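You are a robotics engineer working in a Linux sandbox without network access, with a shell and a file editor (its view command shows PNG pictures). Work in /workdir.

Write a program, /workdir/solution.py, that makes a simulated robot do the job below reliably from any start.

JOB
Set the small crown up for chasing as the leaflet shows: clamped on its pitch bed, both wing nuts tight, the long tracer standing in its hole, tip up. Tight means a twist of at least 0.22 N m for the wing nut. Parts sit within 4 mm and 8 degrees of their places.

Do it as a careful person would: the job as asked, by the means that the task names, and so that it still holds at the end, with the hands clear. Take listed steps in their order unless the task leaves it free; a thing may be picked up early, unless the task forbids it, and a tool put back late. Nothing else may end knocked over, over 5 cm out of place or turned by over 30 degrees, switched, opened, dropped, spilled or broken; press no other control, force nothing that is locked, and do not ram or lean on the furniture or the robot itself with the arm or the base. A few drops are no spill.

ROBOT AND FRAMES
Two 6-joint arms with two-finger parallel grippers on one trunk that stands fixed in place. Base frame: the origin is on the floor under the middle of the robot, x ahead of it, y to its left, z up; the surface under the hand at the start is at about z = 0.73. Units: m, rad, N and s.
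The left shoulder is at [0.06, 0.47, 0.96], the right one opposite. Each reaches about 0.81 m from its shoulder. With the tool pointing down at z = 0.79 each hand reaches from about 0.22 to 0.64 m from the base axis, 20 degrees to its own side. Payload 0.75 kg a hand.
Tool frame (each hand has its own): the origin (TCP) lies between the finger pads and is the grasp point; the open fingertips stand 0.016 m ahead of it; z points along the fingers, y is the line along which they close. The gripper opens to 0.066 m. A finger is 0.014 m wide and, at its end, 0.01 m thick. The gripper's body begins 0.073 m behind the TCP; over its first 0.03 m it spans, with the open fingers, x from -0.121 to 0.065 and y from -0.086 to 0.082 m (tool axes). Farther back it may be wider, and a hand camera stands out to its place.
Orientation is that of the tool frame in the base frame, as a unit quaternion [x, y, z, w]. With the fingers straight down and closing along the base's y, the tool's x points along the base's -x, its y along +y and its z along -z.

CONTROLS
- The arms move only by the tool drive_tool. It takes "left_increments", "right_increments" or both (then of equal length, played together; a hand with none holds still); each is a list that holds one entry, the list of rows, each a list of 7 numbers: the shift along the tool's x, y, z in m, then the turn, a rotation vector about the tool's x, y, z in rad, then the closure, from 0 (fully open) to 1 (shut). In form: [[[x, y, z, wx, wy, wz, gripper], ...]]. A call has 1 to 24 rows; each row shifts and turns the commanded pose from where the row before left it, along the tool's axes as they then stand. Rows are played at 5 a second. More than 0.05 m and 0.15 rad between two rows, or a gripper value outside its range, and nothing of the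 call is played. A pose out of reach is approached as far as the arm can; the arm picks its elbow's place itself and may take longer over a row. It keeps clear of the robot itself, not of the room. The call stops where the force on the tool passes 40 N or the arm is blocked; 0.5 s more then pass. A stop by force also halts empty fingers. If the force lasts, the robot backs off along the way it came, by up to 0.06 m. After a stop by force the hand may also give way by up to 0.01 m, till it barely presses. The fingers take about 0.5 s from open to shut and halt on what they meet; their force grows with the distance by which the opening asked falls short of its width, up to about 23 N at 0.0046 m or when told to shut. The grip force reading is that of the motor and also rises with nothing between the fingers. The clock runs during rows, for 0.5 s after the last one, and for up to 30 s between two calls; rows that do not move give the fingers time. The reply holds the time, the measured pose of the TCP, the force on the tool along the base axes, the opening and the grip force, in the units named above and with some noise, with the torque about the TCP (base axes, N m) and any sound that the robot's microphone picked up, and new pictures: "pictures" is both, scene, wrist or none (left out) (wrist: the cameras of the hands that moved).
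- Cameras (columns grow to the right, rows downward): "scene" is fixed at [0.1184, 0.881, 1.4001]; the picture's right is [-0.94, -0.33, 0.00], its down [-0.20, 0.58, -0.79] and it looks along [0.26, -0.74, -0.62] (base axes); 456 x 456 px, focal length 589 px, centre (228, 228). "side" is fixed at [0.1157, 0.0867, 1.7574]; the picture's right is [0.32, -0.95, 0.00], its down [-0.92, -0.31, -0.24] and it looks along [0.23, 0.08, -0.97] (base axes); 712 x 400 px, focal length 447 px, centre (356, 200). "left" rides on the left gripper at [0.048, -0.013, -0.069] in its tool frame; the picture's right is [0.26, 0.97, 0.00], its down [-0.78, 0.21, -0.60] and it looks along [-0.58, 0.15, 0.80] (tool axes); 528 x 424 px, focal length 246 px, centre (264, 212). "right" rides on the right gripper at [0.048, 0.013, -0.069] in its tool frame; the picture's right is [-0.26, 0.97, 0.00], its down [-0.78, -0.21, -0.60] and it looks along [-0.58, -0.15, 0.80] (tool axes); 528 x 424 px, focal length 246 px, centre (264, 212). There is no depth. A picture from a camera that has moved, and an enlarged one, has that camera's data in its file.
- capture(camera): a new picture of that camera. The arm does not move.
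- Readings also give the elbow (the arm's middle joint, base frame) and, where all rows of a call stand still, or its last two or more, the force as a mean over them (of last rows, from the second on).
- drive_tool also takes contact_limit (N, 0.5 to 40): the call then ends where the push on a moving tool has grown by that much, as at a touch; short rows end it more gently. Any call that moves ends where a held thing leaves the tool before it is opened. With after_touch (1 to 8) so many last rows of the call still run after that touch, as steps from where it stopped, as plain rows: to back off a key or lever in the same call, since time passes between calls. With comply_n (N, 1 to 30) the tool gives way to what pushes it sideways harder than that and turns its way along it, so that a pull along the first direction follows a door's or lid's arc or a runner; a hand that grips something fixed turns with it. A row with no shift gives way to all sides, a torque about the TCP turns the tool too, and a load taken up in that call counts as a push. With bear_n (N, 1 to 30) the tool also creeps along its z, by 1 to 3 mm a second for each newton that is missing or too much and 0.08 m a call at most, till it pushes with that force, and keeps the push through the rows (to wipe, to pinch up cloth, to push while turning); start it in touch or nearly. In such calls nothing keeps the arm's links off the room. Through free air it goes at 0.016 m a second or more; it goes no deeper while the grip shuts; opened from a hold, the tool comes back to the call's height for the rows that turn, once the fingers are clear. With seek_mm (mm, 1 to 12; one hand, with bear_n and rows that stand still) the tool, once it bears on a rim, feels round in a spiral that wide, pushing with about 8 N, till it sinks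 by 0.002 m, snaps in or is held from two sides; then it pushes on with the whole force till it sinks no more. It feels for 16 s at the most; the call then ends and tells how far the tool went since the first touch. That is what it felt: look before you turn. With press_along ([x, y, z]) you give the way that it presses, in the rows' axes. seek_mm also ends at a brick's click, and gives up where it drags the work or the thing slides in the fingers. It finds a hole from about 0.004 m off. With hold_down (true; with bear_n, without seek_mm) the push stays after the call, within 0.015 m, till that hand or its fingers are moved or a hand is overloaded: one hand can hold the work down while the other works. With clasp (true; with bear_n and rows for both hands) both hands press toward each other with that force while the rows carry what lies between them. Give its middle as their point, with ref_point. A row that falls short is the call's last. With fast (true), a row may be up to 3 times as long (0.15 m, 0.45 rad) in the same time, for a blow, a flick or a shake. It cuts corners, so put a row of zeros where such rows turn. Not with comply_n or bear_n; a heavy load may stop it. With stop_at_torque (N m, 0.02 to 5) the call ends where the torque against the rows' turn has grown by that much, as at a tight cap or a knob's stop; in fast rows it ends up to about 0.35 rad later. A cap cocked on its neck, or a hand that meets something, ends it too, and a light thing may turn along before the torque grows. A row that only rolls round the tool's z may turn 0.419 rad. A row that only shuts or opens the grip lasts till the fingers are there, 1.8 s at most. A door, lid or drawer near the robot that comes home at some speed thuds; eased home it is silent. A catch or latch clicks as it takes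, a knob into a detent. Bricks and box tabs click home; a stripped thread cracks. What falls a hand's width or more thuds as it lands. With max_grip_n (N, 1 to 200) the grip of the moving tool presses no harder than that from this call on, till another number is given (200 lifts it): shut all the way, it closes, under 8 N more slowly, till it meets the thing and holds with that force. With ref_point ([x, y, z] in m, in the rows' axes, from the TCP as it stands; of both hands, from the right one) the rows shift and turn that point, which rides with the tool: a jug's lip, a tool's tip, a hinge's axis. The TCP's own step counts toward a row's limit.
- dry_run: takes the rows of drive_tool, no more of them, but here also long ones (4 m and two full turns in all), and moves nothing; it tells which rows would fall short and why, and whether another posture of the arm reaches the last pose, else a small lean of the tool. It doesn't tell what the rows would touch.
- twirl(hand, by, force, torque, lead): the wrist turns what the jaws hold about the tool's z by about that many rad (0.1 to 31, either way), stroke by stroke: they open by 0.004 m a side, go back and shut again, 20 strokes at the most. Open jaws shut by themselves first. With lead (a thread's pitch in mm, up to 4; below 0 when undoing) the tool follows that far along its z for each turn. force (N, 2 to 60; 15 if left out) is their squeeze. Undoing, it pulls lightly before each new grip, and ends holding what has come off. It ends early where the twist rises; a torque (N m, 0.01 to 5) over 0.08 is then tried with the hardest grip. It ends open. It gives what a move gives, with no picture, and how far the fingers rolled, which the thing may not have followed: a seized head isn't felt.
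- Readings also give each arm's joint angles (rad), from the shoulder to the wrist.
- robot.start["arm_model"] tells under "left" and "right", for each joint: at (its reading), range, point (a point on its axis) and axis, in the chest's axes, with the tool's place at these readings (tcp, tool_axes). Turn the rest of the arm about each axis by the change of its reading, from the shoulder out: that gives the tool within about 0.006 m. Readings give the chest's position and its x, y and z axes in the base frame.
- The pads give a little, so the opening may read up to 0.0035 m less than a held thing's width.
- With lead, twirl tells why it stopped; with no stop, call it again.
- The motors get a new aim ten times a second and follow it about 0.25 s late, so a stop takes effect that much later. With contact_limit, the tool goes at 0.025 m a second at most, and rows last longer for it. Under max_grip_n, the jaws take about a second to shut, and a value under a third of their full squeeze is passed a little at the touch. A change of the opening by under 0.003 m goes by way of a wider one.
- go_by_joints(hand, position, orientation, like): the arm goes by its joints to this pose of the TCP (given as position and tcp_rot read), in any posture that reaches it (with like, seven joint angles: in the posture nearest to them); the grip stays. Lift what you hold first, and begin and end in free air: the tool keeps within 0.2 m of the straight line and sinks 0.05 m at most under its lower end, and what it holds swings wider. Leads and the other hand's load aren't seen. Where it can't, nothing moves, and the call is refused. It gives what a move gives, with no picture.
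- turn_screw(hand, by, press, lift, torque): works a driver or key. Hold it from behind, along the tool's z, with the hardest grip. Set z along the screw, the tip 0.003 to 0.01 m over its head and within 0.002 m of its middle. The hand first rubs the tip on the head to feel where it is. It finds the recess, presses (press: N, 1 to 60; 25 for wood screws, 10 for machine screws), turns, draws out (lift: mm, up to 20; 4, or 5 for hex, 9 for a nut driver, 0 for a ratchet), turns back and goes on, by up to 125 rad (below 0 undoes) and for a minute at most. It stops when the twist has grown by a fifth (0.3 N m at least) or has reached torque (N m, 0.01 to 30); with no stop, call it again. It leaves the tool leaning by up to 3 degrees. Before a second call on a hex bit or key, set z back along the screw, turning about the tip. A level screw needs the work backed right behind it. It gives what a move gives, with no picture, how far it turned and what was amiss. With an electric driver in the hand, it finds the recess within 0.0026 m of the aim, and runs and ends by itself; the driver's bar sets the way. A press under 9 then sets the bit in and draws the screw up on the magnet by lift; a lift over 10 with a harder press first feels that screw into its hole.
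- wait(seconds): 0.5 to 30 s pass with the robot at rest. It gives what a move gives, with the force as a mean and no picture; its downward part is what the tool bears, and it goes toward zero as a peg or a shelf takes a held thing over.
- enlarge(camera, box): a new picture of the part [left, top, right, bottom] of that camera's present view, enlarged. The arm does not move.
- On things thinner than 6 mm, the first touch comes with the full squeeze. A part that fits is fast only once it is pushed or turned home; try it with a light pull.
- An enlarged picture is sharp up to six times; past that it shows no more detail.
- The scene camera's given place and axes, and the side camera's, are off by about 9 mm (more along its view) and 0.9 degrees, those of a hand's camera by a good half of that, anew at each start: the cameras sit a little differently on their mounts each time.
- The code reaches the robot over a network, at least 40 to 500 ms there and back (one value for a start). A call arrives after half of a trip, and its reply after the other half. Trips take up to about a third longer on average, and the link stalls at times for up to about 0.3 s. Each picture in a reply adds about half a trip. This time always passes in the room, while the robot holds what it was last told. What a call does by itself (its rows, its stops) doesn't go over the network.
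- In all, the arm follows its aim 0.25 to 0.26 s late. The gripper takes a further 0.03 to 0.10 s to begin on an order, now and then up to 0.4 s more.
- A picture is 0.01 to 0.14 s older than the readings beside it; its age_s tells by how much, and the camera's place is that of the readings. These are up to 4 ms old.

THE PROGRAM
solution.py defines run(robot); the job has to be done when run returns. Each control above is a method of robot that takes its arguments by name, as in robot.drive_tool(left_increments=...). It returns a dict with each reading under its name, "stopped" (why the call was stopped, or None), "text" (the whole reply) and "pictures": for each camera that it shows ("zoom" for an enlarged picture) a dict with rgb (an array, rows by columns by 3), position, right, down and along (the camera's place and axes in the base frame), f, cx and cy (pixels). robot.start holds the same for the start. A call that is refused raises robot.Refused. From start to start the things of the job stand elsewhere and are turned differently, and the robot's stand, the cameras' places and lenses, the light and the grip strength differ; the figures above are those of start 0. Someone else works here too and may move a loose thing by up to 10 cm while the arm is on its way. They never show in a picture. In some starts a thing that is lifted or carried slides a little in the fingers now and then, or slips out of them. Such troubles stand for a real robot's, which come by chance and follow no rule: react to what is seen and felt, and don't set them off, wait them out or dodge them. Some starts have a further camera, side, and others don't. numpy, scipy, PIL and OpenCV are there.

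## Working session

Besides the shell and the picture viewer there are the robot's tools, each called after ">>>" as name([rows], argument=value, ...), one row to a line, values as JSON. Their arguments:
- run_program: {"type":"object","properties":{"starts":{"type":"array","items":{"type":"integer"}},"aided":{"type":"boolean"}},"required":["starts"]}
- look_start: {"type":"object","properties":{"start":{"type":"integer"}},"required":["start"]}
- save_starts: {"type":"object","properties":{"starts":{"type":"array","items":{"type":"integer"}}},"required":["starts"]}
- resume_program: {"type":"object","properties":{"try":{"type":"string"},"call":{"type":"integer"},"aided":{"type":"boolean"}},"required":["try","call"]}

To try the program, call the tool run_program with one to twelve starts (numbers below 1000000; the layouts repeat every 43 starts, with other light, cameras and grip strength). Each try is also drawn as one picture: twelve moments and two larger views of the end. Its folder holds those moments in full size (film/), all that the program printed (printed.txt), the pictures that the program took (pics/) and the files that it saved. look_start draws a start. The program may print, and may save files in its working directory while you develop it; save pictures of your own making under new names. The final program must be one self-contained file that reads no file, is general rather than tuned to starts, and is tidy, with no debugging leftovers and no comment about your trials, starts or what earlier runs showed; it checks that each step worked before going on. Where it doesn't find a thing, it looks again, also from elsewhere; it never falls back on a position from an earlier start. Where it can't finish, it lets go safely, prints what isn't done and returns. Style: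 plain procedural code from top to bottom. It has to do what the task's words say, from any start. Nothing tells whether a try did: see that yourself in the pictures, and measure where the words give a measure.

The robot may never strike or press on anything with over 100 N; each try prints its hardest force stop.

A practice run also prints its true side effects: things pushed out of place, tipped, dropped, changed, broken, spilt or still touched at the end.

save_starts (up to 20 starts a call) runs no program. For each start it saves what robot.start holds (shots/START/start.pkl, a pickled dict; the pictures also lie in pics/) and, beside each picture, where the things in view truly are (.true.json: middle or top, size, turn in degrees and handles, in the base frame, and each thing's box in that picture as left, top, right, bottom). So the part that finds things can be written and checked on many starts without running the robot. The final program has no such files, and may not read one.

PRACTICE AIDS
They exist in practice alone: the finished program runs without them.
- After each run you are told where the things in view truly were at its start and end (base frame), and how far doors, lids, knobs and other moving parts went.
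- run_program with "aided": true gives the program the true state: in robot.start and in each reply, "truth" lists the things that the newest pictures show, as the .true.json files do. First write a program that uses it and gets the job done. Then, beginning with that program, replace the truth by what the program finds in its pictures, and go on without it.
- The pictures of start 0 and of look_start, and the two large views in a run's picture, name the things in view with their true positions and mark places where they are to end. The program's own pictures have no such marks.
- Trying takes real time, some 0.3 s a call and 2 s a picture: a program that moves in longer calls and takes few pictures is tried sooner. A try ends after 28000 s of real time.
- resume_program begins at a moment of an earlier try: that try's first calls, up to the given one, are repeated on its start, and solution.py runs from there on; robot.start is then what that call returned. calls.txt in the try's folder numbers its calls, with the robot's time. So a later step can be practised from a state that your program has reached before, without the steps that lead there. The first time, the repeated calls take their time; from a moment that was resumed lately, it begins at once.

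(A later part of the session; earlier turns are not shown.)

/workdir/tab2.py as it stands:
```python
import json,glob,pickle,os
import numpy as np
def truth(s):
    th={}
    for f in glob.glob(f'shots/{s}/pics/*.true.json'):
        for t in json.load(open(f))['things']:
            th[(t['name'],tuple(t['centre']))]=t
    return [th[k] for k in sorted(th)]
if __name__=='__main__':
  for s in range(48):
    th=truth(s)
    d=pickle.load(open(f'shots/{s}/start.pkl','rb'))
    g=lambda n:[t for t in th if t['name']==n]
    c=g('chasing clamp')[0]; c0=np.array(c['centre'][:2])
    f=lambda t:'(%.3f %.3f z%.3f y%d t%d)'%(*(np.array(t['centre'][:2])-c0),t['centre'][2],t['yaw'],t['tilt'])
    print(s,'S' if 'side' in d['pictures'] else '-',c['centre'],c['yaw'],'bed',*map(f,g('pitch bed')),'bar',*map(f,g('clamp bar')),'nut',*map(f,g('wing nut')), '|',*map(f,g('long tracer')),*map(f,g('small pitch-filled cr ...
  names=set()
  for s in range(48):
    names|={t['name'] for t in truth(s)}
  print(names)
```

```bash
cd /workdir; cat an19.py | head -40
```

```text
from dev import *
from tab2 import truth
import time
def fake(s):
    st=pickle.load(open(f'shots/{s}/start.pkl','rb')); set_up_arms(st); THINGS.clear()
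    c=[t for t in truth(s) if t['name']=='chasing clamp'][0]['centre']
    for h in HANDS: ARMS[h]['foot']=shift(-c[0],-c[1],-.745)@ARMS[h]['foot']
    n=0
    for t in truth(s):
        A=shift(*(np.array(t['centre'])-[c[0],c[1],.745])); y=t.get('yaw',0)*DEG
        if t['name']=='pitch bed': new_thing('bed','bed')['pose']=A@spin(2,y+90*DEG)@shift(z=-.015)
        if t['name']=='clamp bar': new_thing('bar','bar')['pose']=A@spin(2,y+90*DEG)@shift(z=-.004)
        if t['name']=='wing nut':
            n+=1; new_thing('nut%d'%n,'nut')['pose']=A@spin(2,y)@spin(0,t.get('tilt',0)*DEG)@shift(z=-.011)
        if t['name']=='long tracer': new_thing('tracer','tracer')['pose']=A@LYING
        if t['name'].startswith('small pitch'): new_thing('crown','crown')['pose']=A@spin(2,90*DEG)@LYING
    return c
GOALS=dict(bed=[shift(0,.0245,.0237)],crown=[shift(0,.0198,.0702)@spin(2,90*DEG)@LYING],bar=turns(shift(0,.046,.103),2),nut1=turns(shift(.068,.046,.1225),24),nut2=turns(shift(-.068,.046,.1225),24),tracer=turns(shift(0,-.085,.059),2))
if __name__=='__main__':
  for s in map(int,sys.argv[1:]):
    c=fake(s); print(s,c[:2])
    for n,g in GOALS.items():
        t=THINGS[n]; txt=''; t0=time.time()
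        for k in range(4):
            p=plan(t,g)
            if p is None: txt+=' NONE'; t['pose']=g[0]; break
            G=t['grasps'][p['grasp']]
            lean=lambda P:round(np.arccos(np.clip(-(P@G['tool'])[2,2],-1,1))/DEG)
            txt+=' | %s w%d%s l%d>%d c%.1f'%(p['hand'][0],G['width']*1e3,'R'*G['rough'],lean(t['pose']),lean(p['pose']),p['cost'])
            t['pose']=p['pose']
            if p['last']: break
            txt+=' @%s t%d'%((p['pose'][:3,3]*1e3).round().astype(int).tolist(),np.arccos(p['pose'][2,2])/DEG)
            if t['kind']=='nut' and p['pose'][2,2]>.5: t['pose']=p['pose']@inv(ON_RIM) if p['pose'][2,2]<.99 else p['pose']
        print('  ',n,txt,'%.1fs'%(time.time()-t0))
```

>>> run_program(starts=[47,11,13,7,78,61,80,77,21,110,114,102], aided=true)

```text
start 47: the program ran to its end; ended at 1222 s after 948 calls; force stops 0; side effects: none; picture: runs/042_start47/film.png
truly, at the start (base frame, m): pitch bed middle [0.41, 0.304, 0.76], turned -83.0 degrees; small pitch-filled crown middle [0.327, 0.247, 0.78], turned 0.0 degrees; clamp bar middle [0.343, -0.295, 0.752], turned -126.0 degrees; long tracer middle [0.5, -0.283, 0.764], turned -90.0 degrees; wing nut middle [0.481, -0.345, 0.756], turned 71.0 degrees; wing nut middle [0.497, -0.185, 0.756], turned 99.0 degrees; chasing clamp middle [0.367, 0.002, 0.807], turned -90.0 degrees; grey work board middle [0.402, 0.002, 0.747], turned -90.0 degrees; leaflet middle [0.716, 0.057, 0.863], turned -93.0 degrees
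truly, at the end (base frame, m): pitch bed middle [0.368, 0.027, 0.784], turned -90.0 degrees; small pitch-filled crown middle [0.368, 0.021, 0.815], turned 1.0 degrees; clamp bar middle [0.368, 0.049, 0.852], turned 90.0 degrees; long tracer middle [0.368, -0.082, 0.803], turned -90.0 degrees; wing nut middle [0.3, 0.049, 0.871], turned 172.0 degrees; wing nut middle [0.436, 0.049, 0.871], turned 122.0 degrees; blue name plate middle [0.367, 0.505, 0.766], turned -90.0 degrees; red name plate middle [0.415, 0.505, 0.766], turned -90.0 degrees; yellow name plate middle [0.463, 0.505, 0.766], turned -90.0 degrees; plate block middle [0.415, 0.505, 0.74], turned -90.0 degrees; divider middle [0.615, 0.478, 0.768], turned -90.0 degrees; blue checked cloth middle [0.453, 0.681, 0.747]; divider middle [0.615, 0.522, 0.768], turned -90.0 degrees; slotted block middle [0.615, 0.5, 0.74], turned -90.0 degrees
RESULT OK calls 948 t 1222.2

start 11: the program ran to its end; ended at 1547 s after 847 calls; force stops 0; side effects: none; picture: runs/042_start11/film.png
truly, at the start (base frame, m): pitch bed middle [0.542, 0.361, 0.76], turned -153.0 degrees; small pitch-filled crown middle [0.377, 0.297, 0.78], turned 0.0 degrees; clamp bar middle [0.437, -0.138, 0.761], turned -90.0 degrees; long tracer middle [0.55, -0.233, 0.764], turned -90.0 degrees; wing nut middle [0.394, -0.248, 0.756], turned 141.0 degrees; wing nut middle [0.343, -0.302, 0.756], turned -54.0 degrees; chasing clamp middle [0.417, 0.052, 0.807], turned -90.0 degrees; grey work board middle [0.452, 0.052, 0.747], turned -90.0 degrees
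truly, at the end (base frame, m): pitch bed middle [0.418, 0.076, 0.784], turned -90.0 degrees; small pitch-filled crown middle [0.417, 0.07, 0.815], turned -1.0 degrees; clamp bar middle [0.418, 0.097, 0.852], turned 90.0 degrees; long tracer middle [0.418, -0.033, 0.803], turned -92.0 degrees; wing nut middle [0.485, 0.098, 0.871], turned -27.0 degrees; wing nut middle [0.349, 0.098, 0.871], turned 104.0 degrees; blue name plate middle [0.417, 0.555, 0.766], turned -90.0 degrees; red name plate middle [0.465, 0.555, 0.766], turned -90.0 degrees; yellow name plate middle [0.513, 0.555, 0.766], turned -90.0 degrees; plate block middle [0.465, 0.555, 0.74], turned -90.0 degrees
RESULT OK calls 847 t 1546.5

start 13: the program ran to its end; ended at 1247 s after 680 calls; force stops 0; side effects: none; picture: runs/042_start13/film.png
truly, at the start (base frame, m): pitch bed middle [0.461, 0.224, 0.76], turned -99.0 degrees; small pitch-filled crown middle [0.377, 0.247, 0.78], turned 0.0 degrees; clamp bar middle [0.553, -0.138, 0.752], turned -7.0 degrees; long tracer middle [0.55, -0.283, 0.764], turned -90.0 degrees; wing nut middle [0.376, -0.147, 0.756], turned 9.0 degrees; wing nut middle [0.609, -0.147, 0.756], turned 89.0 degrees; chasing clamp middle [0.417, 0.002, 0.807], turned -90.0 degrees; grey work board middle [0.452, 0.002, 0.747], turned -90.0 degrees
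truly, at the end (base frame, m): pitch bed middle [0.417, 0.026, 0.784], turned -90.0 degrees; small pitch-filled crown middle [0.417, 0.021, 0.815], turned -1.0 degrees; clamp bar middle [0.418, 0.048, 0.852], turned -90.0 degrees; long tracer middle [0.417, -0.083, 0.803], turned -88.0 degrees; wing nut middle [0.485, 0.048, 0.871], turned -164.0 degrees; wing nut middle [0.349, 0.048, 0.871], turned 160.0 degrees; chasing clamp middle [0.417, 0.002, 0.807], turned -90.0 degrees; grey work board middle [0.452, 0.002, 0.747], turned -90.0 degrees; blue name plate middle [0.417, 0.505, 0.766], turned -90.0 degrees; red name plate middle [0.465, 0.505, 0.766], turned -90.0 degrees; yellow name plate middle [0.513, 0.505, 0.766], turned -90.0 degrees; plate block middle [0.465, 0.505, 0.74], turned -90.0 degrees; leaflet middle [0.763, 0.038, 0.863], turned -90.0 degrees; blue checked cloth middle [0.504, 0.681, 0.747]; divider middle [0.665, 0.478, 0.768], turned -90.0 degrees
RESULT OK calls 680 t 1244.8

start 7: the program ran to its end; ended at 1110 s after 682 calls; force stops 0; side effects: none; picture: runs/042_start7/film.png
truly, at the start (base frame, m): pitch bed middle [0.535, 0.314, 0.76], turned -34.0 degrees; small pitch-filled crown middle [0.327, 0.247, 0.78], turned 0.0 degrees; clamp bar middle [0.553, -0.07, 0.752], turned 172.0 degrees; long tracer middle [0.5, -0.283, 0.764], turned -90.0 degrees; wing nut middle [0.369, -0.279, 0.756], turned 92.0 degrees; wing nut middle [0.493, -0.236, 0.756], turned 145.0 degrees; chasing clamp middle [0.367, 0.002, 0.807], turned -90.0 degrees; grey work board middle [0.402, 0.002, 0.747], turned -90.0 degrees; leaflet middle [0.722, 0.012, 0.863], turned -92.0 degrees; blue name plate middle [0.367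, 0.505, 0.766], turned -90.0 degrees
truly, at the end (base frame, m): pitch bed middle [0.367, 0.027, 0.784], turned -90.0 degrees; small pitch-filled crown middle [0.367, 0.021, 0.815], turned 0.0 degrees; clamp bar middle [0.367, 0.049, 0.852], turned 90.0 degrees; long tracer middle [0.367, -0.083, 0.803], turned -89.0 degrees; wing nut middle [0.299, 0.048, 0.871], turned -5.0 degrees; wing nut middle [0.435, 0.048, 0.871], turned -24.0 degrees; blue name plate middle [0.367, 0.505, 0.766], turned -90.0 degrees; red name plate middle [0.415, 0.505, 0.766], turned -90.0 degrees; yellow name plate middle [0.463, 0.505, 0.766], turned -90.0 degrees; plate block middle [0.415, 0.505, 0.74], turned -90.0 degrees; divider middle [0.615, 0.478, 0.768], turned -90.0 degrees; blue checked cloth middle [0.453, 0.681, 0.747]; divider middle [0.615, 0.522, 0.768], turned -90.0 degrees; slotted block middle [0.615, 0.5, 0.74], turned -90.0 degrees
RESULT OK calls 682 t 1109.8

start 78: the program ran to its end; ended at 1186 s after 724 calls; force stops 0; side effects: none; picture: runs/042_start78/film.png
truly, at the start (base frame, m): pitch bed middle [0.555, 0.108, 0.76], turned 159.0 degrees; small pitch-filled crown middle [0.377, 0.147, 0.78], turned 0.0 degrees; clamp bar middle [0.381, -0.348, 0.752], turned -70.0 degrees; long tracer middle [0.55, -0.383, 0.764], turned -90.0 degrees; wing nut middle [0.497, -0.435, 0.756], turned 83.0 degrees; wing nut middle [0.546, -0.334, 0.756], turned 38.0 degrees; chasing clamp middle [0.417, -0.098, 0.807], turned -90.0 degrees; grey work board middle [0.452, -0.098, 0.747], turned -90.0 degrees; leaflet middle [0.761, -0.106, 0.863], turned -88.0 degrees
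truly, at the end (base frame, m): pitch bed middle [0.418, -0.073, 0.784], turned -90.0 degrees; small pitch-filled crown middle [0.418, -0.079, 0.815], turned 0.0 degrees; clamp bar middle [0.417, -0.052, 0.852], turned -90.0 degrees; long tracer middle [0.417, -0.183, 0.803], turned -90.0 degrees; wing nut middle [0.349, -0.052, 0.871], turned 151.0 degrees; wing nut middle [0.485, -0.052, 0.871], turned 142.0 degrees; blue name plate middle [0.417, 0.405, 0.766], turned -90.0 degrees; red name plate middle [0.465, 0.405, 0.766], turned -90.0 degrees; yellow name plate middle [0.513, 0.405, 0.766], turned -90.0 degrees; plate block middle [0.465, 0.405, 0.74], turned -90.0 degrees; blue checked cloth middle [0.504, 0.581, 0.747]; divider middle [0.665, 0.422, 0.768], turned -90.0 degrees
RESULT OK calls 724 t 1185.4

start 61: the program ran to its end; ended at 1631 s after 886 calls; force stops 0; side effects: none; picture: runs/042_start61/film.png
truly, at the start (base frame, m): pitch bed middle [0.513, 0.147, 0.76], turned 97.0 degrees; small pitch-filled crown middle [0.377, 0.197, 0.78], turned 0.0 degrees; clamp bar middle [0.521, -0.257, 0.752], turned 125.0 degrees; long tracer middle [0.55, -0.333, 0.764], turned -90.0 degrees; wing nut middle [0.364, -0.295, 0.756], turned 152.0 degrees; wing nut middle [0.386, -0.447, 0.738], turned -3.0 degrees; chasing clamp middle [0.417, -0.048, 0.807], turned -90.0 degrees; grey work board middle [0.452, -0.048, 0.747], turned -90.0 degrees; leaflet middle [0.767, -0.024, 0.863], turned -86.0 degrees
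truly, at the end (base frame, m): pitch bed middle [0.417, -0.024, 0.784], turned -90.0 degrees; small pitch-filled crown middle [0.417, -0.03, 0.815], turned 0.0 degrees; clamp bar middle [0.417, -0.003, 0.852], turned 90.0 degrees; long tracer middle [0.416, -0.134, 0.803], turned -89.0 degrees; wing nut middle [0.484, -0.004, 0.871], turned -45.0 degrees; wing nut middle [0.348, -0.003, 0.871], turned -20.0 degrees; chasing clamp middle [0.416, -0.049, 0.807], turned -90.0 degrees; grey work board middle [0.452, -0.048, 0.747], turned -90.0 degrees; blue name plate middle [0.417, 0.455, 0.766], turned -90.0 degrees; red name plate middle [0.465, 0.455, 0.766], turned -90.0 degrees; yellow name plate middle [0.513, 0.455, 0.766], turned -90.0 degrees; plate block middle [0.465, 0.455, 0.74], turned -90.0 degrees; leaflet middle [0.767, -0.024, 0.863], turned -86.0 degrees; blue checked cloth middle [0.503, 0.631, 0.747]; divider middle [0.665, 0.428, 0.768], turned -90.0 degrees
RESULT OK calls 886 t 1629.6

start 80: the program ran to its end; ended at 543 s after 273 calls; force stops 0; side effects: none; picture: runs/042_start80/film.png
truly, at the start (base frame, m): pitch bed middle [0.602, 0.362, 0.76], turned 34.0 degrees; small pitch-filled crown middle [0.427, 0.297, 0.78], turned 0.0 degrees; clamp bar middle [0.439, -0.216, 0.757], turned -174.0 degrees; long tracer middle [0.6, -0.233, 0.764], turned -90.0 degrees; wing nut middle [0.519, -0.218, 0.756], turned -121.0 degrees; wing nut middle [0.576, -0.285, 0.756], turned 162.0 degrees; chasing clamp middle [0.467, 0.052, 0.807], turned -90.0 degrees; grey work board middle [0.502, 0.052, 0.747], turned -90.0 degrees
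truly, at the end (base frame, m): pitch bed middle [0.467, 0.077, 0.784], turned -90.0 degrees; small pitch-filled crown middle [0.468, 0.072, 0.815], turned 0.0 degrees; clamp bar middle [0.463, -0.191, 0.757], turned 40.0 degrees; long tracer middle [0.6, -0.233, 0.764], turned -90.0 degrees; wing nut middle [0.523, -0.214, 0.756], turned -117.0 degrees; wing nut middle [0.576, -0.285, 0.756], turned 162.0 degrees; blue name plate middle [0.467, 0.555, 0.766], turned -90.0 degrees; red name plate middle [0.515, 0.555, 0.766], turned -90.0 degrees; plate block middle [0.515, 0.555, 0.74], turned -90.0 degrees; yellow name plate middle [0.563, 0.555, 0.766], turned -90.0 degrees
RESULT ['bar over the studs', 'first wing nut tight', 'second wing nut tight', 'both wing nuts tried again', 'tracer in its hole'] calls 273 t 542.7

start 77: the program ran to its end; ended at 1004 s after 731 calls; force stops 0; side effects: none; picture: runs/042_start77/film.png
truly, at the start (base frame, m): pitch bed middle [0.479, 0.186, 0.76], turned -84.0 degrees; small pitch-filled crown middle [0.327, 0.147, 0.78], turned 0.0 degrees; clamp bar middle [0.382, -0.365, 0.756], turned 150.0 degrees; long tracer middle [0.5, -0.383, 0.764], turned -90.0 degrees; wing nut middle [0.471, -0.484, 0.738], turned 7.0 degrees; wing nut middle [0.519, -0.32, 0.756], turned -4.0 degrees; chasing clamp middle [0.367, -0.098, 0.807], turned -90.0 degrees; grey work board middle [0.402, -0.098, 0.747], turned -90.0 degrees; leaflet middle [0.713, -0.107, 0.863], turned -87.0 degrees
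truly, at the end (base frame, m): pitch bed middle [0.367, -0.073, 0.784], turned -90.0 degrees; small pitch-filled crown middle [0.366, -0.079, 0.815], turned -1.0 degrees; clamp bar middle [0.366, -0.052, 0.852], turned 90.0 degrees; long tracer middle [0.366, -0.183, 0.803], turned 90.0 degrees; wing nut middle [0.299, -0.052, 0.871], turned 150.0 degrees; wing nut middle [0.435, -0.052, 0.871], turned -86.0 degrees; blue name plate middle [0.367, 0.405, 0.766], turned -90.0 degrees; red name plate middle [0.415, 0.405, 0.766], turned -90.0 degrees; yellow name plate middle [0.463, 0.405, 0.766], turned -90.0 degrees; plate block middle [0.415, 0.405, 0.74], turned -90.0 degrees; blue checked cloth middle [0.454, 0.581, 0.747]; divider middle [0.615, 0.422, 0.768], turned -90.0 degrees; divider middle [0.615, 0.378, 0.768], turned -90.0 degrees; slotted block middle [0.615, 0.4, 0.74], turned -90.0 degrees; chasing clamp middle [0.367, -0.098, 0.807], turned -90.0 degrees
RESULT OK calls 731 t 1003.8

start 21: the program ran to its end; ended at 1129 s after 725 calls; force stops 0; side effects: none; picture: runs/042_start21/film.png
truly, at the start (base frame, m): pitch bed middle [0.427, 0.264, 0.76], turned 111.0 degrees; small pitch-filled crown middle [0.327, 0.247, 0.78], turned 0.0 degrees; clamp bar middle [0.407, -0.232, 0.752], turned -87.0 degrees; long tracer middle [0.5, -0.283, 0.764], turned -90.0 degrees; wing nut middle [0.529, -0.117, 0.756], turned -113.0 degrees; wing nut middle [0.491, -0.064, 0.756], turned 172.0 degrees; chasing clamp middle [0.367, 0.002, 0.807], turned -90.0 degrees; grey work board middle [0.402, 0.002, 0.747], turned -90.0 degrees
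truly, at the end (base frame, m): pitch bed middle [0.368, 0.026, 0.784], turned -90.0 degrees; small pitch-filled crown middle [0.367, 0.021, 0.815], turned -1.0 degrees; clamp bar middle [0.368, 0.047, 0.852], turned 90.0 degrees; long tracer middle [0.367, -0.084, 0.803], turned 90.0 degrees; wing nut middle [0.299, 0.048, 0.871], turned -19.0 degrees; wing nut middle [0.435, 0.048, 0.871], turned 145.0 degrees; blue name plate middle [0.367, 0.505, 0.766], turned -90.0 degrees; red name plate middle [0.415, 0.505, 0.766], turned -90.0 degrees; yellow name plate middle [0.463, 0.505, 0.766], turned -90.0 degrees; plate block middle [0.415, 0.505, 0.74], turned -90.0 degrees; blue checked cloth middle [0.454, 0.681, 0.747]; divider middle [0.615, 0.522, 0.768], turned -90.0 degrees; slotted block middle [0.615, 0.5, 0.74], turned -90.0 degrees
RESULT OK calls 725 t 1129.1

start 110: the program ran to its end; ended at 1267 s after 699 calls; force stops 0; side effects: none; picture: runs/042_start110/film.png
truly, at the start (base frame, m): pitch bed middle [0.609, 0.286, 0.76], turned 164.0 degrees; small pitch-filled crown middle [0.427, 0.347, 0.78], turned 0.0 degrees; clamp bar middle [0.495, -0.137, 0.752], turned -80.0 degrees; long tracer middle [0.6, -0.183, 0.764], turned -90.0 degrees; wing nut middle [0.652, -0.241, 0.756], turned -39.0 degrees; wing nut middle [0.396, -0.208, 0.756], turned 26.0 degrees; chasing clamp middle [0.467, 0.102, 0.807], turned -90.0 degrees; grey work board middle [0.502, 0.102, 0.747], turned -90.0 degrees
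truly, at the end (base frame, m): pitch bed middle [0.468, 0.126, 0.784], turned -90.0 degrees; small pitch-filled crown middle [0.469, 0.12, 0.815], turned -1.0 degrees; clamp bar middle [0.468, 0.148, 0.852], turned 90.0 degrees; long tracer middle [0.6, -0.183, 0.764], turned -90.0 degrees; wing nut middle [0.399, 0.148, 0.871], turned 157.0 degrees; wing nut middle [0.535, 0.148, 0.871], turned -23.0 degrees; blue name plate middle [0.467, 0.605, 0.766], turned -90.0 degrees; red name plate middle [0.515, 0.605, 0.766], turned -90.0 degrees; plate block middle [0.515, 0.605, 0.74], turned -90.0 degrees; yellow name plate middle [0.563, 0.605, 0.766], turned -90.0 degrees
RESULT ['both wing nuts tried again', 'tracer in its hole'] calls 699 t 1267.2

start 114: the program ran to its end; ended at 1063 s after 708 calls; force stops 0; side effects: none; picture: runs/042_start114/film.png
truly, at the start (base frame, m): pitch bed middle [0.491, 0.314, 0.76], turned -125.0 degrees; small pitch-filled crown middle [0.327, 0.247, 0.78], turned 0.0 degrees; clamp bar middle [0.497, -0.231, 0.752], turned 101.0 degrees; long tracer middle [0.5, -0.283, 0.764], turned -90.0 degrees; wing nut middle [0.413, -0.302, 0.756], turned -14.0 degrees; wing nut middle [0.335, -0.152, 0.756], turned 168.0 degrees; chasing clamp middle [0.367, 0.002, 0.807], turned -90.0 degrees; grey work board middle [0.402, 0.002, 0.747], turned -90.0 degrees
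truly, at the end (base frame, m): pitch bed middle [0.367, 0.026, 0.784], turned -90.0 degrees; small pitch-filled crown middle [0.366, 0.021, 0.815], turned -1.0 degrees; clamp bar middle [0.367, 0.049, 0.852], turned -90.0 degrees; long tracer middle [0.367, -0.083, 0.803], turned -90.0 degrees; wing nut middle [0.299, 0.048, 0.871], turned -98.0 degrees; wing nut middle [0.435, 0.048, 0.871], turned 108.0 degrees; blue name plate middle [0.367, 0.505, 0.766], turned -90.0 degrees; red name plate middle [0.415, 0.505, 0.766], turned -90.0 degrees; yellow name plate middle [0.463, 0.505, 0.766], turned -90.0 degrees; plate block middle [0.415, 0.505, 0.74], turned -90.0 degrees; divider middle [0.615, 0.478, 0.768], turned -90.0 degrees; blue checked cloth middle [0.454, 0.681, 0.747]; divider middle [0.615, 0.522, 0.768], turned -90.0 degrees; slotted block middle [0.615, 0.5, 0.74], turned -90.0 degrees
RESULT OK calls 708 t 1062.5

start 102: the program ran to its end; ended at 1291 s after 825 calls; force stops 0; side effects: none; picture: runs/042_start102/film.png
truly, at the start (base frame, m): pitch bed middle [0.632, 0.382, 0.76], turned 123.0 degrees; small pitch-filled crown middle [0.427, 0.347, 0.78], turned 0.0 degrees; clamp bar middle [0.487, -0.088, 0.761], turned -90.0 degrees; long tracer middle [0.6, -0.183, 0.764], turned -90.0 degrees; wing nut middle [0.484, -0.198, 0.756], turned -110.0 degrees; wing nut middle [0.556, -0.253, 0.756], turned -90.0 degrees; chasing clamp middle [0.467, 0.102, 0.807], turned -90.0 degrees; grey work board middle [0.502, 0.102, 0.747], turned -90.0 degrees
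truly, at the end (base frame, m): pitch bed middle [0.466, 0.128, 0.784], turned -90.0 degrees; small pitch-filled crown middle [0.466, 0.122, 0.815], turned 0.0 degrees; clamp bar middle [0.467, 0.148, 0.852], turned -90.0 degrees; long tracer middle [0.467, 0.017, 0.803], turned -90.0 degrees; wing nut middle [0.535, 0.148, 0.871], turned 169.0 degrees; wing nut middle [0.399, 0.148, 0.871], turned -32.0 degrees; blue name plate middle [0.467, 0.605, 0.766], turned -90.0 degrees; red name plate middle [0.515, 0.605, 0.766], turned -90.0 degrees; plate block middle [0.515, 0.605, 0.74], turned -90.0 degrees; yellow name plate middle [0.563, 0.605, 0.766], turned -90.0 degrees
RESULT OK calls 825 t 1291.0
```

```bash
cd /workdir && wc -l src/*.py && cat src/a_geometry.py src/b_things.py src/c_fit.py
```

```text
  149 src/a_geometry.py
   37 src/b_things.py
   96 src/c_fit.py
  144 src/d_arm.py
   81 src/e_room.py
  217 src/f_move.py
  200 src/g_look.py
  102 src/h_parts.py
  310 src/i_find.py
  131 src/j_plan.py
  206 src/k_handle.py
  113 src/l_nuts.py
   50 src/y_job.py
   15 src/z_main.py
 1851 total
"""Sets the small crown up for chasing: bed, crown, bar, two wing nuts, tracer.

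All places are kept in the work frame: the origin lies on the board under the middle of the clamp's base, y points
from the square hole toward the studs and z points up. Shapes are written in mm, everything else in m and rad.
"""
import itertools

import cv2
import numpy as np
from scipy.spatial import ConvexHull
from scipy.spatial.transform import Rotation

MM = 0.001
DEG = np.pi / 180
HANDS = ('left', 'right')
SIDE = {'left': -1, 'right': 1}
OTHER = {'left': 'right', 'right': 'left'}


# ---------------------------------------------------------------- poses

def shift(x=0.0, y=0.0, z=0.0):
    pose = np.eye(4)
    pose[:3, 3] = x, y, z
    return pose


def spin(axis, angle):
    """The turn about x, y or z (axis 0, 1 or 2)."""
    pose = np.eye(4)
    i, j = (axis + 1) % 3, (axis + 2) % 3
    pose[i, i] = pose[j, j] = np.cos(angle)
    pose[j, i] = np.sin(angle)
    pose[i, j] = -pose[j, i]
    return pose


def to_pose(six):
    """The pose of a shift and a rotation vector."""
    pose = shift(*six[:3])
    pose[:3, :3] = cv2.Rodrigues(np.array(six[3:], float))[0]
    return pose


def to_six(pose):
    return np.r_[pose[:3, 3], Rotation.from_matrix(pose[:3, :3]).as_rotvec()]


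def inv(pose):
    return np.linalg.inv(pose)


def norm(vectors):
    return np.linalg.norm(vectors, axis=-1)


def unit(vectors):
    return vectors / (norm(vectors)[..., None] + 1e-12)


def apply(pose, points):
    return np.asarray(points) @ pose[:3, :3].T + pose[:3, 3]


def nudged(pose, six):
    """The pose shifted, and turned about its own origin, along the outer axes."""
    return shift(*pose[:3, 3]) @ to_pose(six) @ shift(*-pose[:3, 3]) @ pose


def between(start, end):
    """The nudge that leads from one pose to another."""
    return np.r_[end[:3, 3] - start[:3, 3], Rotation.from_matrix(end[:3, :3] @ start[:3, :3].T).as_rotvec()]


# ---------------------------------------------------------------- shapes

def solid(points, drawn=True):
    """The convex body round these points: its faces, and its edges with the normals of the two faces at each."""
    hull = ConvexHull(np.array(points, float) * MM)
    faces = hull.equations
    i, k = np.nonzero(hull.neighbors > np.arange(len(faces))[:, None])
    j = hull.neighbors[i, k]
    bend = (faces[i, :3] * faces[j, :3]).sum(1)
    ends = [hull.points[hull.simplices[i, (k + n) % 3]] for n in (1, 2)]
    edges = np.stack(ends + [faces[i, :3], faces[j, :3]], 1)
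    keep = (bend < 0.99999) & drawn
    return dict(faces=np.unique(faces.round(7), axis=0), edges=edges[keep], sharp=bend[keep] < 0.8,
                corners=hull.points[hull.vertices])


def block(xs, ys, zs, drawn=True):
    return solid([(x, y, z) for x in xs for y in ys for z in zs], drawn)


def circle(radius, z, x=0, y=0):
    angles = np.arange(24) * 15 * DEG
    return np.c_[x + 1.006 * radius * np.cos(angles), y + 1.006 * radius * np.sin(angles), np.full(24, z)]


def lathed(profile, x=0, y=0, drawn=True):
    return solid(np.vstack([circle(radius, z, x, y) for radius, z in profile]), drawn)


def rim(loop, normal=(0, 0, 1)):
    """The rim of a hole in a face."""
    loop = np.array(loop, float) * MM
    normals = np.tile(normal, (len(loop), 1))
    return dict(faces=None, edges=np.stack([loop, np.roll(loop, -1, 0), normals, normals], 1),
                sharp=np.ones(len(loop), bool), corners=loop)


def oblong(xs, ys, z):
    return [(xs[0], ys[0], z), (xs[1], ys[0], z), (xs[1], ys[1], z), (xs[0], ys[1], z)]


def behind(points, eye, shape, pose, margin=-0.0001):
    """Which of the points the shape hides from the eye."""
    points, eye = apply(inv(pose), points), apply(inv(pose), eye)
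    hidden = np.zeros(len(points), bool)
    for part in shape:
        faces = part['faces']
        if faces is not None:
            at_point = points @ faces[:, :3].T + faces[:, 3] - margin
            at_eye = faces[:, :3] @ eye + faces[:, 3] - margin
            crossing = at_point / (at_point - at_eye + 1e-15)
            enters = np.where(at_point > 0, np.where(at_eye < 0, crossing, 2), 0).max(1)
            leaves = np.where((at_point <= 0) & (at_eye > 0), crossing, 1).min(1)
            hidden |= enters < leaves
    return hidden


def outline(shape, pose, eye, spacing):
    """Points on the edges seen from the eye, about `spacing` rad apart, each with the way across the edge."""
    near = apply(inv(pose), eye)
    edges = np.concatenate([part['edges'] for part in shape])
    sharp = np.concatenate([part['sharp'] for part in shape])
    facing = ((near - edges[:, :1]) * edges[:, 2:]).sum(2) > 0
    edges = edges[(facing[:, 0] != facing[:, 1]) | (facing.all(1) & sharp)]
    along, sight = edges[:, 1] - edges[:, 0], near - edges[:, :2].mean(1)
    lengths = norm(np.cross(along, sight)) / (sight ** 2).sum(1) / spacing
    ends = np.r_[0, np.cumsum(lengths)]
    steps = np.arange(0.5, ends[-1], max(1, ends[-1] / 4000))
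    i = np.searchsorted(ends, steps) - 1
    points = edges[i, 0] + along[i] * ((steps - ends[i]) / lengths[i])[:, None]
    across = unit(np.cross(along[i], near - points))
    across *= np.where((across * (edges[i, 2] + edges[i, 3])).sum(1) < 0, -1, 1)[:, None]
    points, across = apply(pose, points), across @ pose[:3, :3].T
    seen = ~behind(points, eye, shape, pose)
    return points[seen], across[seen]


# ---------------------------------------------------------------- the things of the job

STUDS = ((-68.0, 46.0), (68.0, 46.0))
BASE = [block((-85, 85), (-120, 120), (8.1, 31.6)),
        block((-87, 87), (-122, 122), (0, 8.1), drawn=False),
        rim(oblong((-30.6, 30.6), (-32.7, 82.8), 31.7)),
        rim(oblong((-7.4, 7.4), (-92.4, -77.6), 31.7))]
BASE += [lathed(profile, x, y) for x, y in STUDS for profile in (
    ((11.8, 31.6), (11.8, 36.4)), ((7.8, 36.4), (7.8, 103.1)), ((3.95, 103.1), (3.95, 122.3), (2.95, 123.8)))]
BED = [block((-27.8, 27.8), (-54.8, 54.8), (0.3, 29.7))]
CROWN = [lathed(profile) for profile in (
    ((1, -47), (9, -43), (10.5, -41), (12.5, -37), (13, -35)),
    ((13, -35), (18.5, -30), (21, -22), (20.5, -14), (19, -10)),
    ((19, -10), (21.5, -7), (20, -3)),
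    ((20, -3), (24.5, 2), (28.7, 13), (29, 25), (28.5, 36), (27.5, 41), (24, 47)))]
BAR = [block((-82.5, 82.5), (-12, 12), (0, 11.7)), block((-25, 25), (-10, 10), (-3, 0), drawn=False),
       rim(circle(4.5, 11.8, -68.3)), rim(circle(4.5, 11.8, 68.3))]
WING = ((8.5, 3), (18.1, 8.1), (19.1, 10.1), (20.4, 18.4), (19.4, 20.9), (16.7, 21.9), (13, 21.9), (11, 20.6), (7, 12))
NUT = [lathed(((9.35, 0), (7.4, 12.1))), rim(circle(4.35, 12.2))]
NUT += [solid([(side * r, y, z) for r, z in WING for y in (-1.9, 1.9)]) for side in (-1, 1)]
TRACER = [block((-4.9, 4.9), (-4.9, 4.9), (-47.3, 26)),
          solid(oblong((-4.9, 4.9), (-4.9, 4.9), 26) + oblong((-0.4, 0.4), (-4.6, 4.6), 47.7))]
BOARD_X, BOARD_Y, TABLE_Z = (-150, 220), (-370, 370), -15
STANDS = [block((x - 5, x + 5), (-210, -170), (0, 12)) for x in (-25, 65)]
STANDS += [block((x - 4, x + 4), (-307, -263), (0, 18)) for x in (107, 152)]
STANDS += [block((-75, -5), (y - 5, y + 5), (0, 20)) for y in (228.5, 279)]

FINGER = [[(x, y, z) for z, xs, ys in sections for x in xs for y in ys] for sections in (
    ((16, (-1.3, 8.7), (0, 1.4)), (-28, (-19, 16), (3, 21))),
    ((-28, (-19, 16), (3, 22)), (-58, (-31, 26), (4, 27))))]
FINGERS = [[solid(np.array(piece) * (1, side, 1)) for piece in FINGER] for side in (-1, 1)]


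def fingers_at(pose, gap):
    return [(shape, pose @ shift(y=side * gap / 2)) for side, shape in zip((-1, 1), FINGERS)]


# ---------------------------------------------------------------- fitting shapes to pictures

def project(view, points):
    local = apply(inv(view['camera']), points)
    depth = np.maximum(local[..., 2:], 0.001)
    return local[..., :2] / depth * view['f'] + view['centre']


def sample(image, pixels):
    pixels = pixels.astype(np.float32)
    return cv2.remap(image, pixels[..., 0], pixels[..., 1], cv2.INTER_LINEAR, borderMode=cv2.BORDER_REPLICATE)


def make_view(picture, camera):
    """A picture made ready for fitting: its brightness and two colour differences, and the camera's pose."""
    rgb = cv2.GaussianBlur(picture['rgb'].astype(np.float32), (0, 0), 0.7)
    mix = np.float32([[0.33, 0.33, 0.33], [1.2, -1.2, 0], [0.6, 0.6, -1.2]])
    return dict(rgb=rgb, tones=rgb @ mix.T, f=picture['f'], camera=camera, hiding=[],
                centre=np.array([picture['cx'], picture['cy']]) - 0.5)


def in_sight(view, points, border=2):
    """Which of the points lie in the picture with nothing known in front of them."""
    pixels = project(view, points)
    seen = ((pixels > border) & (pixels < np.array(view['rgb'].shape[1::-1]) - border - 1)).all(1)
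    for shape, pose in view['hiding']:
        seen[seen] = ~behind(points[seen], view['camera'][:3, 3], shape, pose, 0.0006)
    return seen


def edge_points(view, shape, pose, spacing=4):
    """The shape's visible edge points, their pixels, their normals there, and how a nudge moves them along these."""
    camera = view['camera']
    points, across = outline(shape, pose, camera[:3, 3], spacing / view['f'])
    seen = in_sight(view, points)
    points, across = points[seen], across[seen]
    flat = across @ camera[:3, :2]
    scale = view['f'] / ((points - camera[:3, 3]) @ camera[:3, 2]) / norm(flat)
    slopes = np.c_[across, np.cross(points - pose[:3, 3], across)] * scale[:, None]
    return project(view, points), unit(flat), slopes


def edge_peaks(view, pixels, normals, reach):
    """The places and strengths of the picture's edges within reach (px) across each edge point."""
    steps = np.arange(-reach - 1, reach + 1.1, 0.5)
    profile = sample(view['tones'], pixels[:, None] + normals[:, None] * steps[:, None])
    change = norm(profile[:, 2:] - profile[:, :-2])
    before, here, after = change[:, :-2], change[:, 1:-1], change[:, 2:]
    peak = (here >= before) & (here > after)
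    places = steps[2:-2] + peak * 0.25 * (before - after) / np.minimum(before - 2 * here + after, -1e-6)
    return places, peak * here ** 2 / (here ** 2 + 8 ** 2)


def fit(view, shape, pose, spread, reaches):
    """Moves the shape, within the covariance `spread`, onto the edges in the view.

    Returns its pose, the share of its visible edges that were found (overall, and in the worst direction), and what
    the picture tells of the pose (information).
    """
    prior, total = np.linalg.inv(spread), np.zeros(6)
    for reach in reaches:
        pixels, normals, slopes = edge_points(view, shape, pose)
        if len(pixels) < 12:
            return pose, (0.0, 0.0), np.zeros((6, 6))
        places, strengths = edge_peaks(view, pixels, normals, reach)
        step = np.zeros(6)
        for width in np.geomspace(reach / 2, max(reach / 6, 0.6), 7):
            weights = strengths * np.exp(-0.5 * ((places - (slopes @ step)[:, None]) / width) ** 2)
            support = weights.sum(1)
            offsets = (weights * places).sum(1) / (support + 1e-9)
            support = support / (support + 0.15)
            weighted = slopes.T * support / (8 * width ** 2)
            step = np.linalg.solve(weighted @ slopes + prior, weighted @ offsets - prior @ total)
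        pose, total = nudged(pose, step), total + step
    shares = np.linalg.solve(normals.T @ normals + 0.5 * np.eye(2), normals.T * support @ normals)
    return pose, (support.mean(), np.linalg.eigvals(shares).real.min()), weighted @ slopes


def best_slide(view, shape, pose, reach):
    """The slide of the shape's outline over the picture, up to `reach` px, that meets most edges, and its score."""
    if 'edges' not in view:
        dx, dy = (cv2.Sobel(view['tones'], -1, *order) / 8 for order in ((1, 0), (0, 1)))
        change = np.stack([norm(dx * np.cos(a) + dy * np.sin(a)) for a in np.arange(8) * np.pi / 8])
        aligned = (change / (change.max(0) + 1e-6)) ** 4 * change ** 2 / (change ** 2 + 8 ** 2)
        view['edges'] = np.pad([cv2.GaussianBlur(layer, (0, 0), 1.0) for layer in aligned],
                               ((0, 0), (80, 80), (80, 80)), constant_values=0.1)
    pixels, normals, _ = edge_points(view, shape, pose)
    if len(pixels) < 8:
        return np.zeros(2), 0.0
    layers = np.round(np.arctan2(normals[:, 1], normals[:, 0]) / np.pi * 8).astype(int) % 8
    votes = sum(view['edges'][layer, v - reach:v + reach + 1, u - reach:u + reach + 1]
                for layer, (u, v) in zip(layers, np.round(pixels).astype(int) + 80)) / len(pixels)
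    v, u = np.unravel_index(votes.argmax(), votes.shape)
    return np.array([u - reach, v - reach]), votes.max()
```

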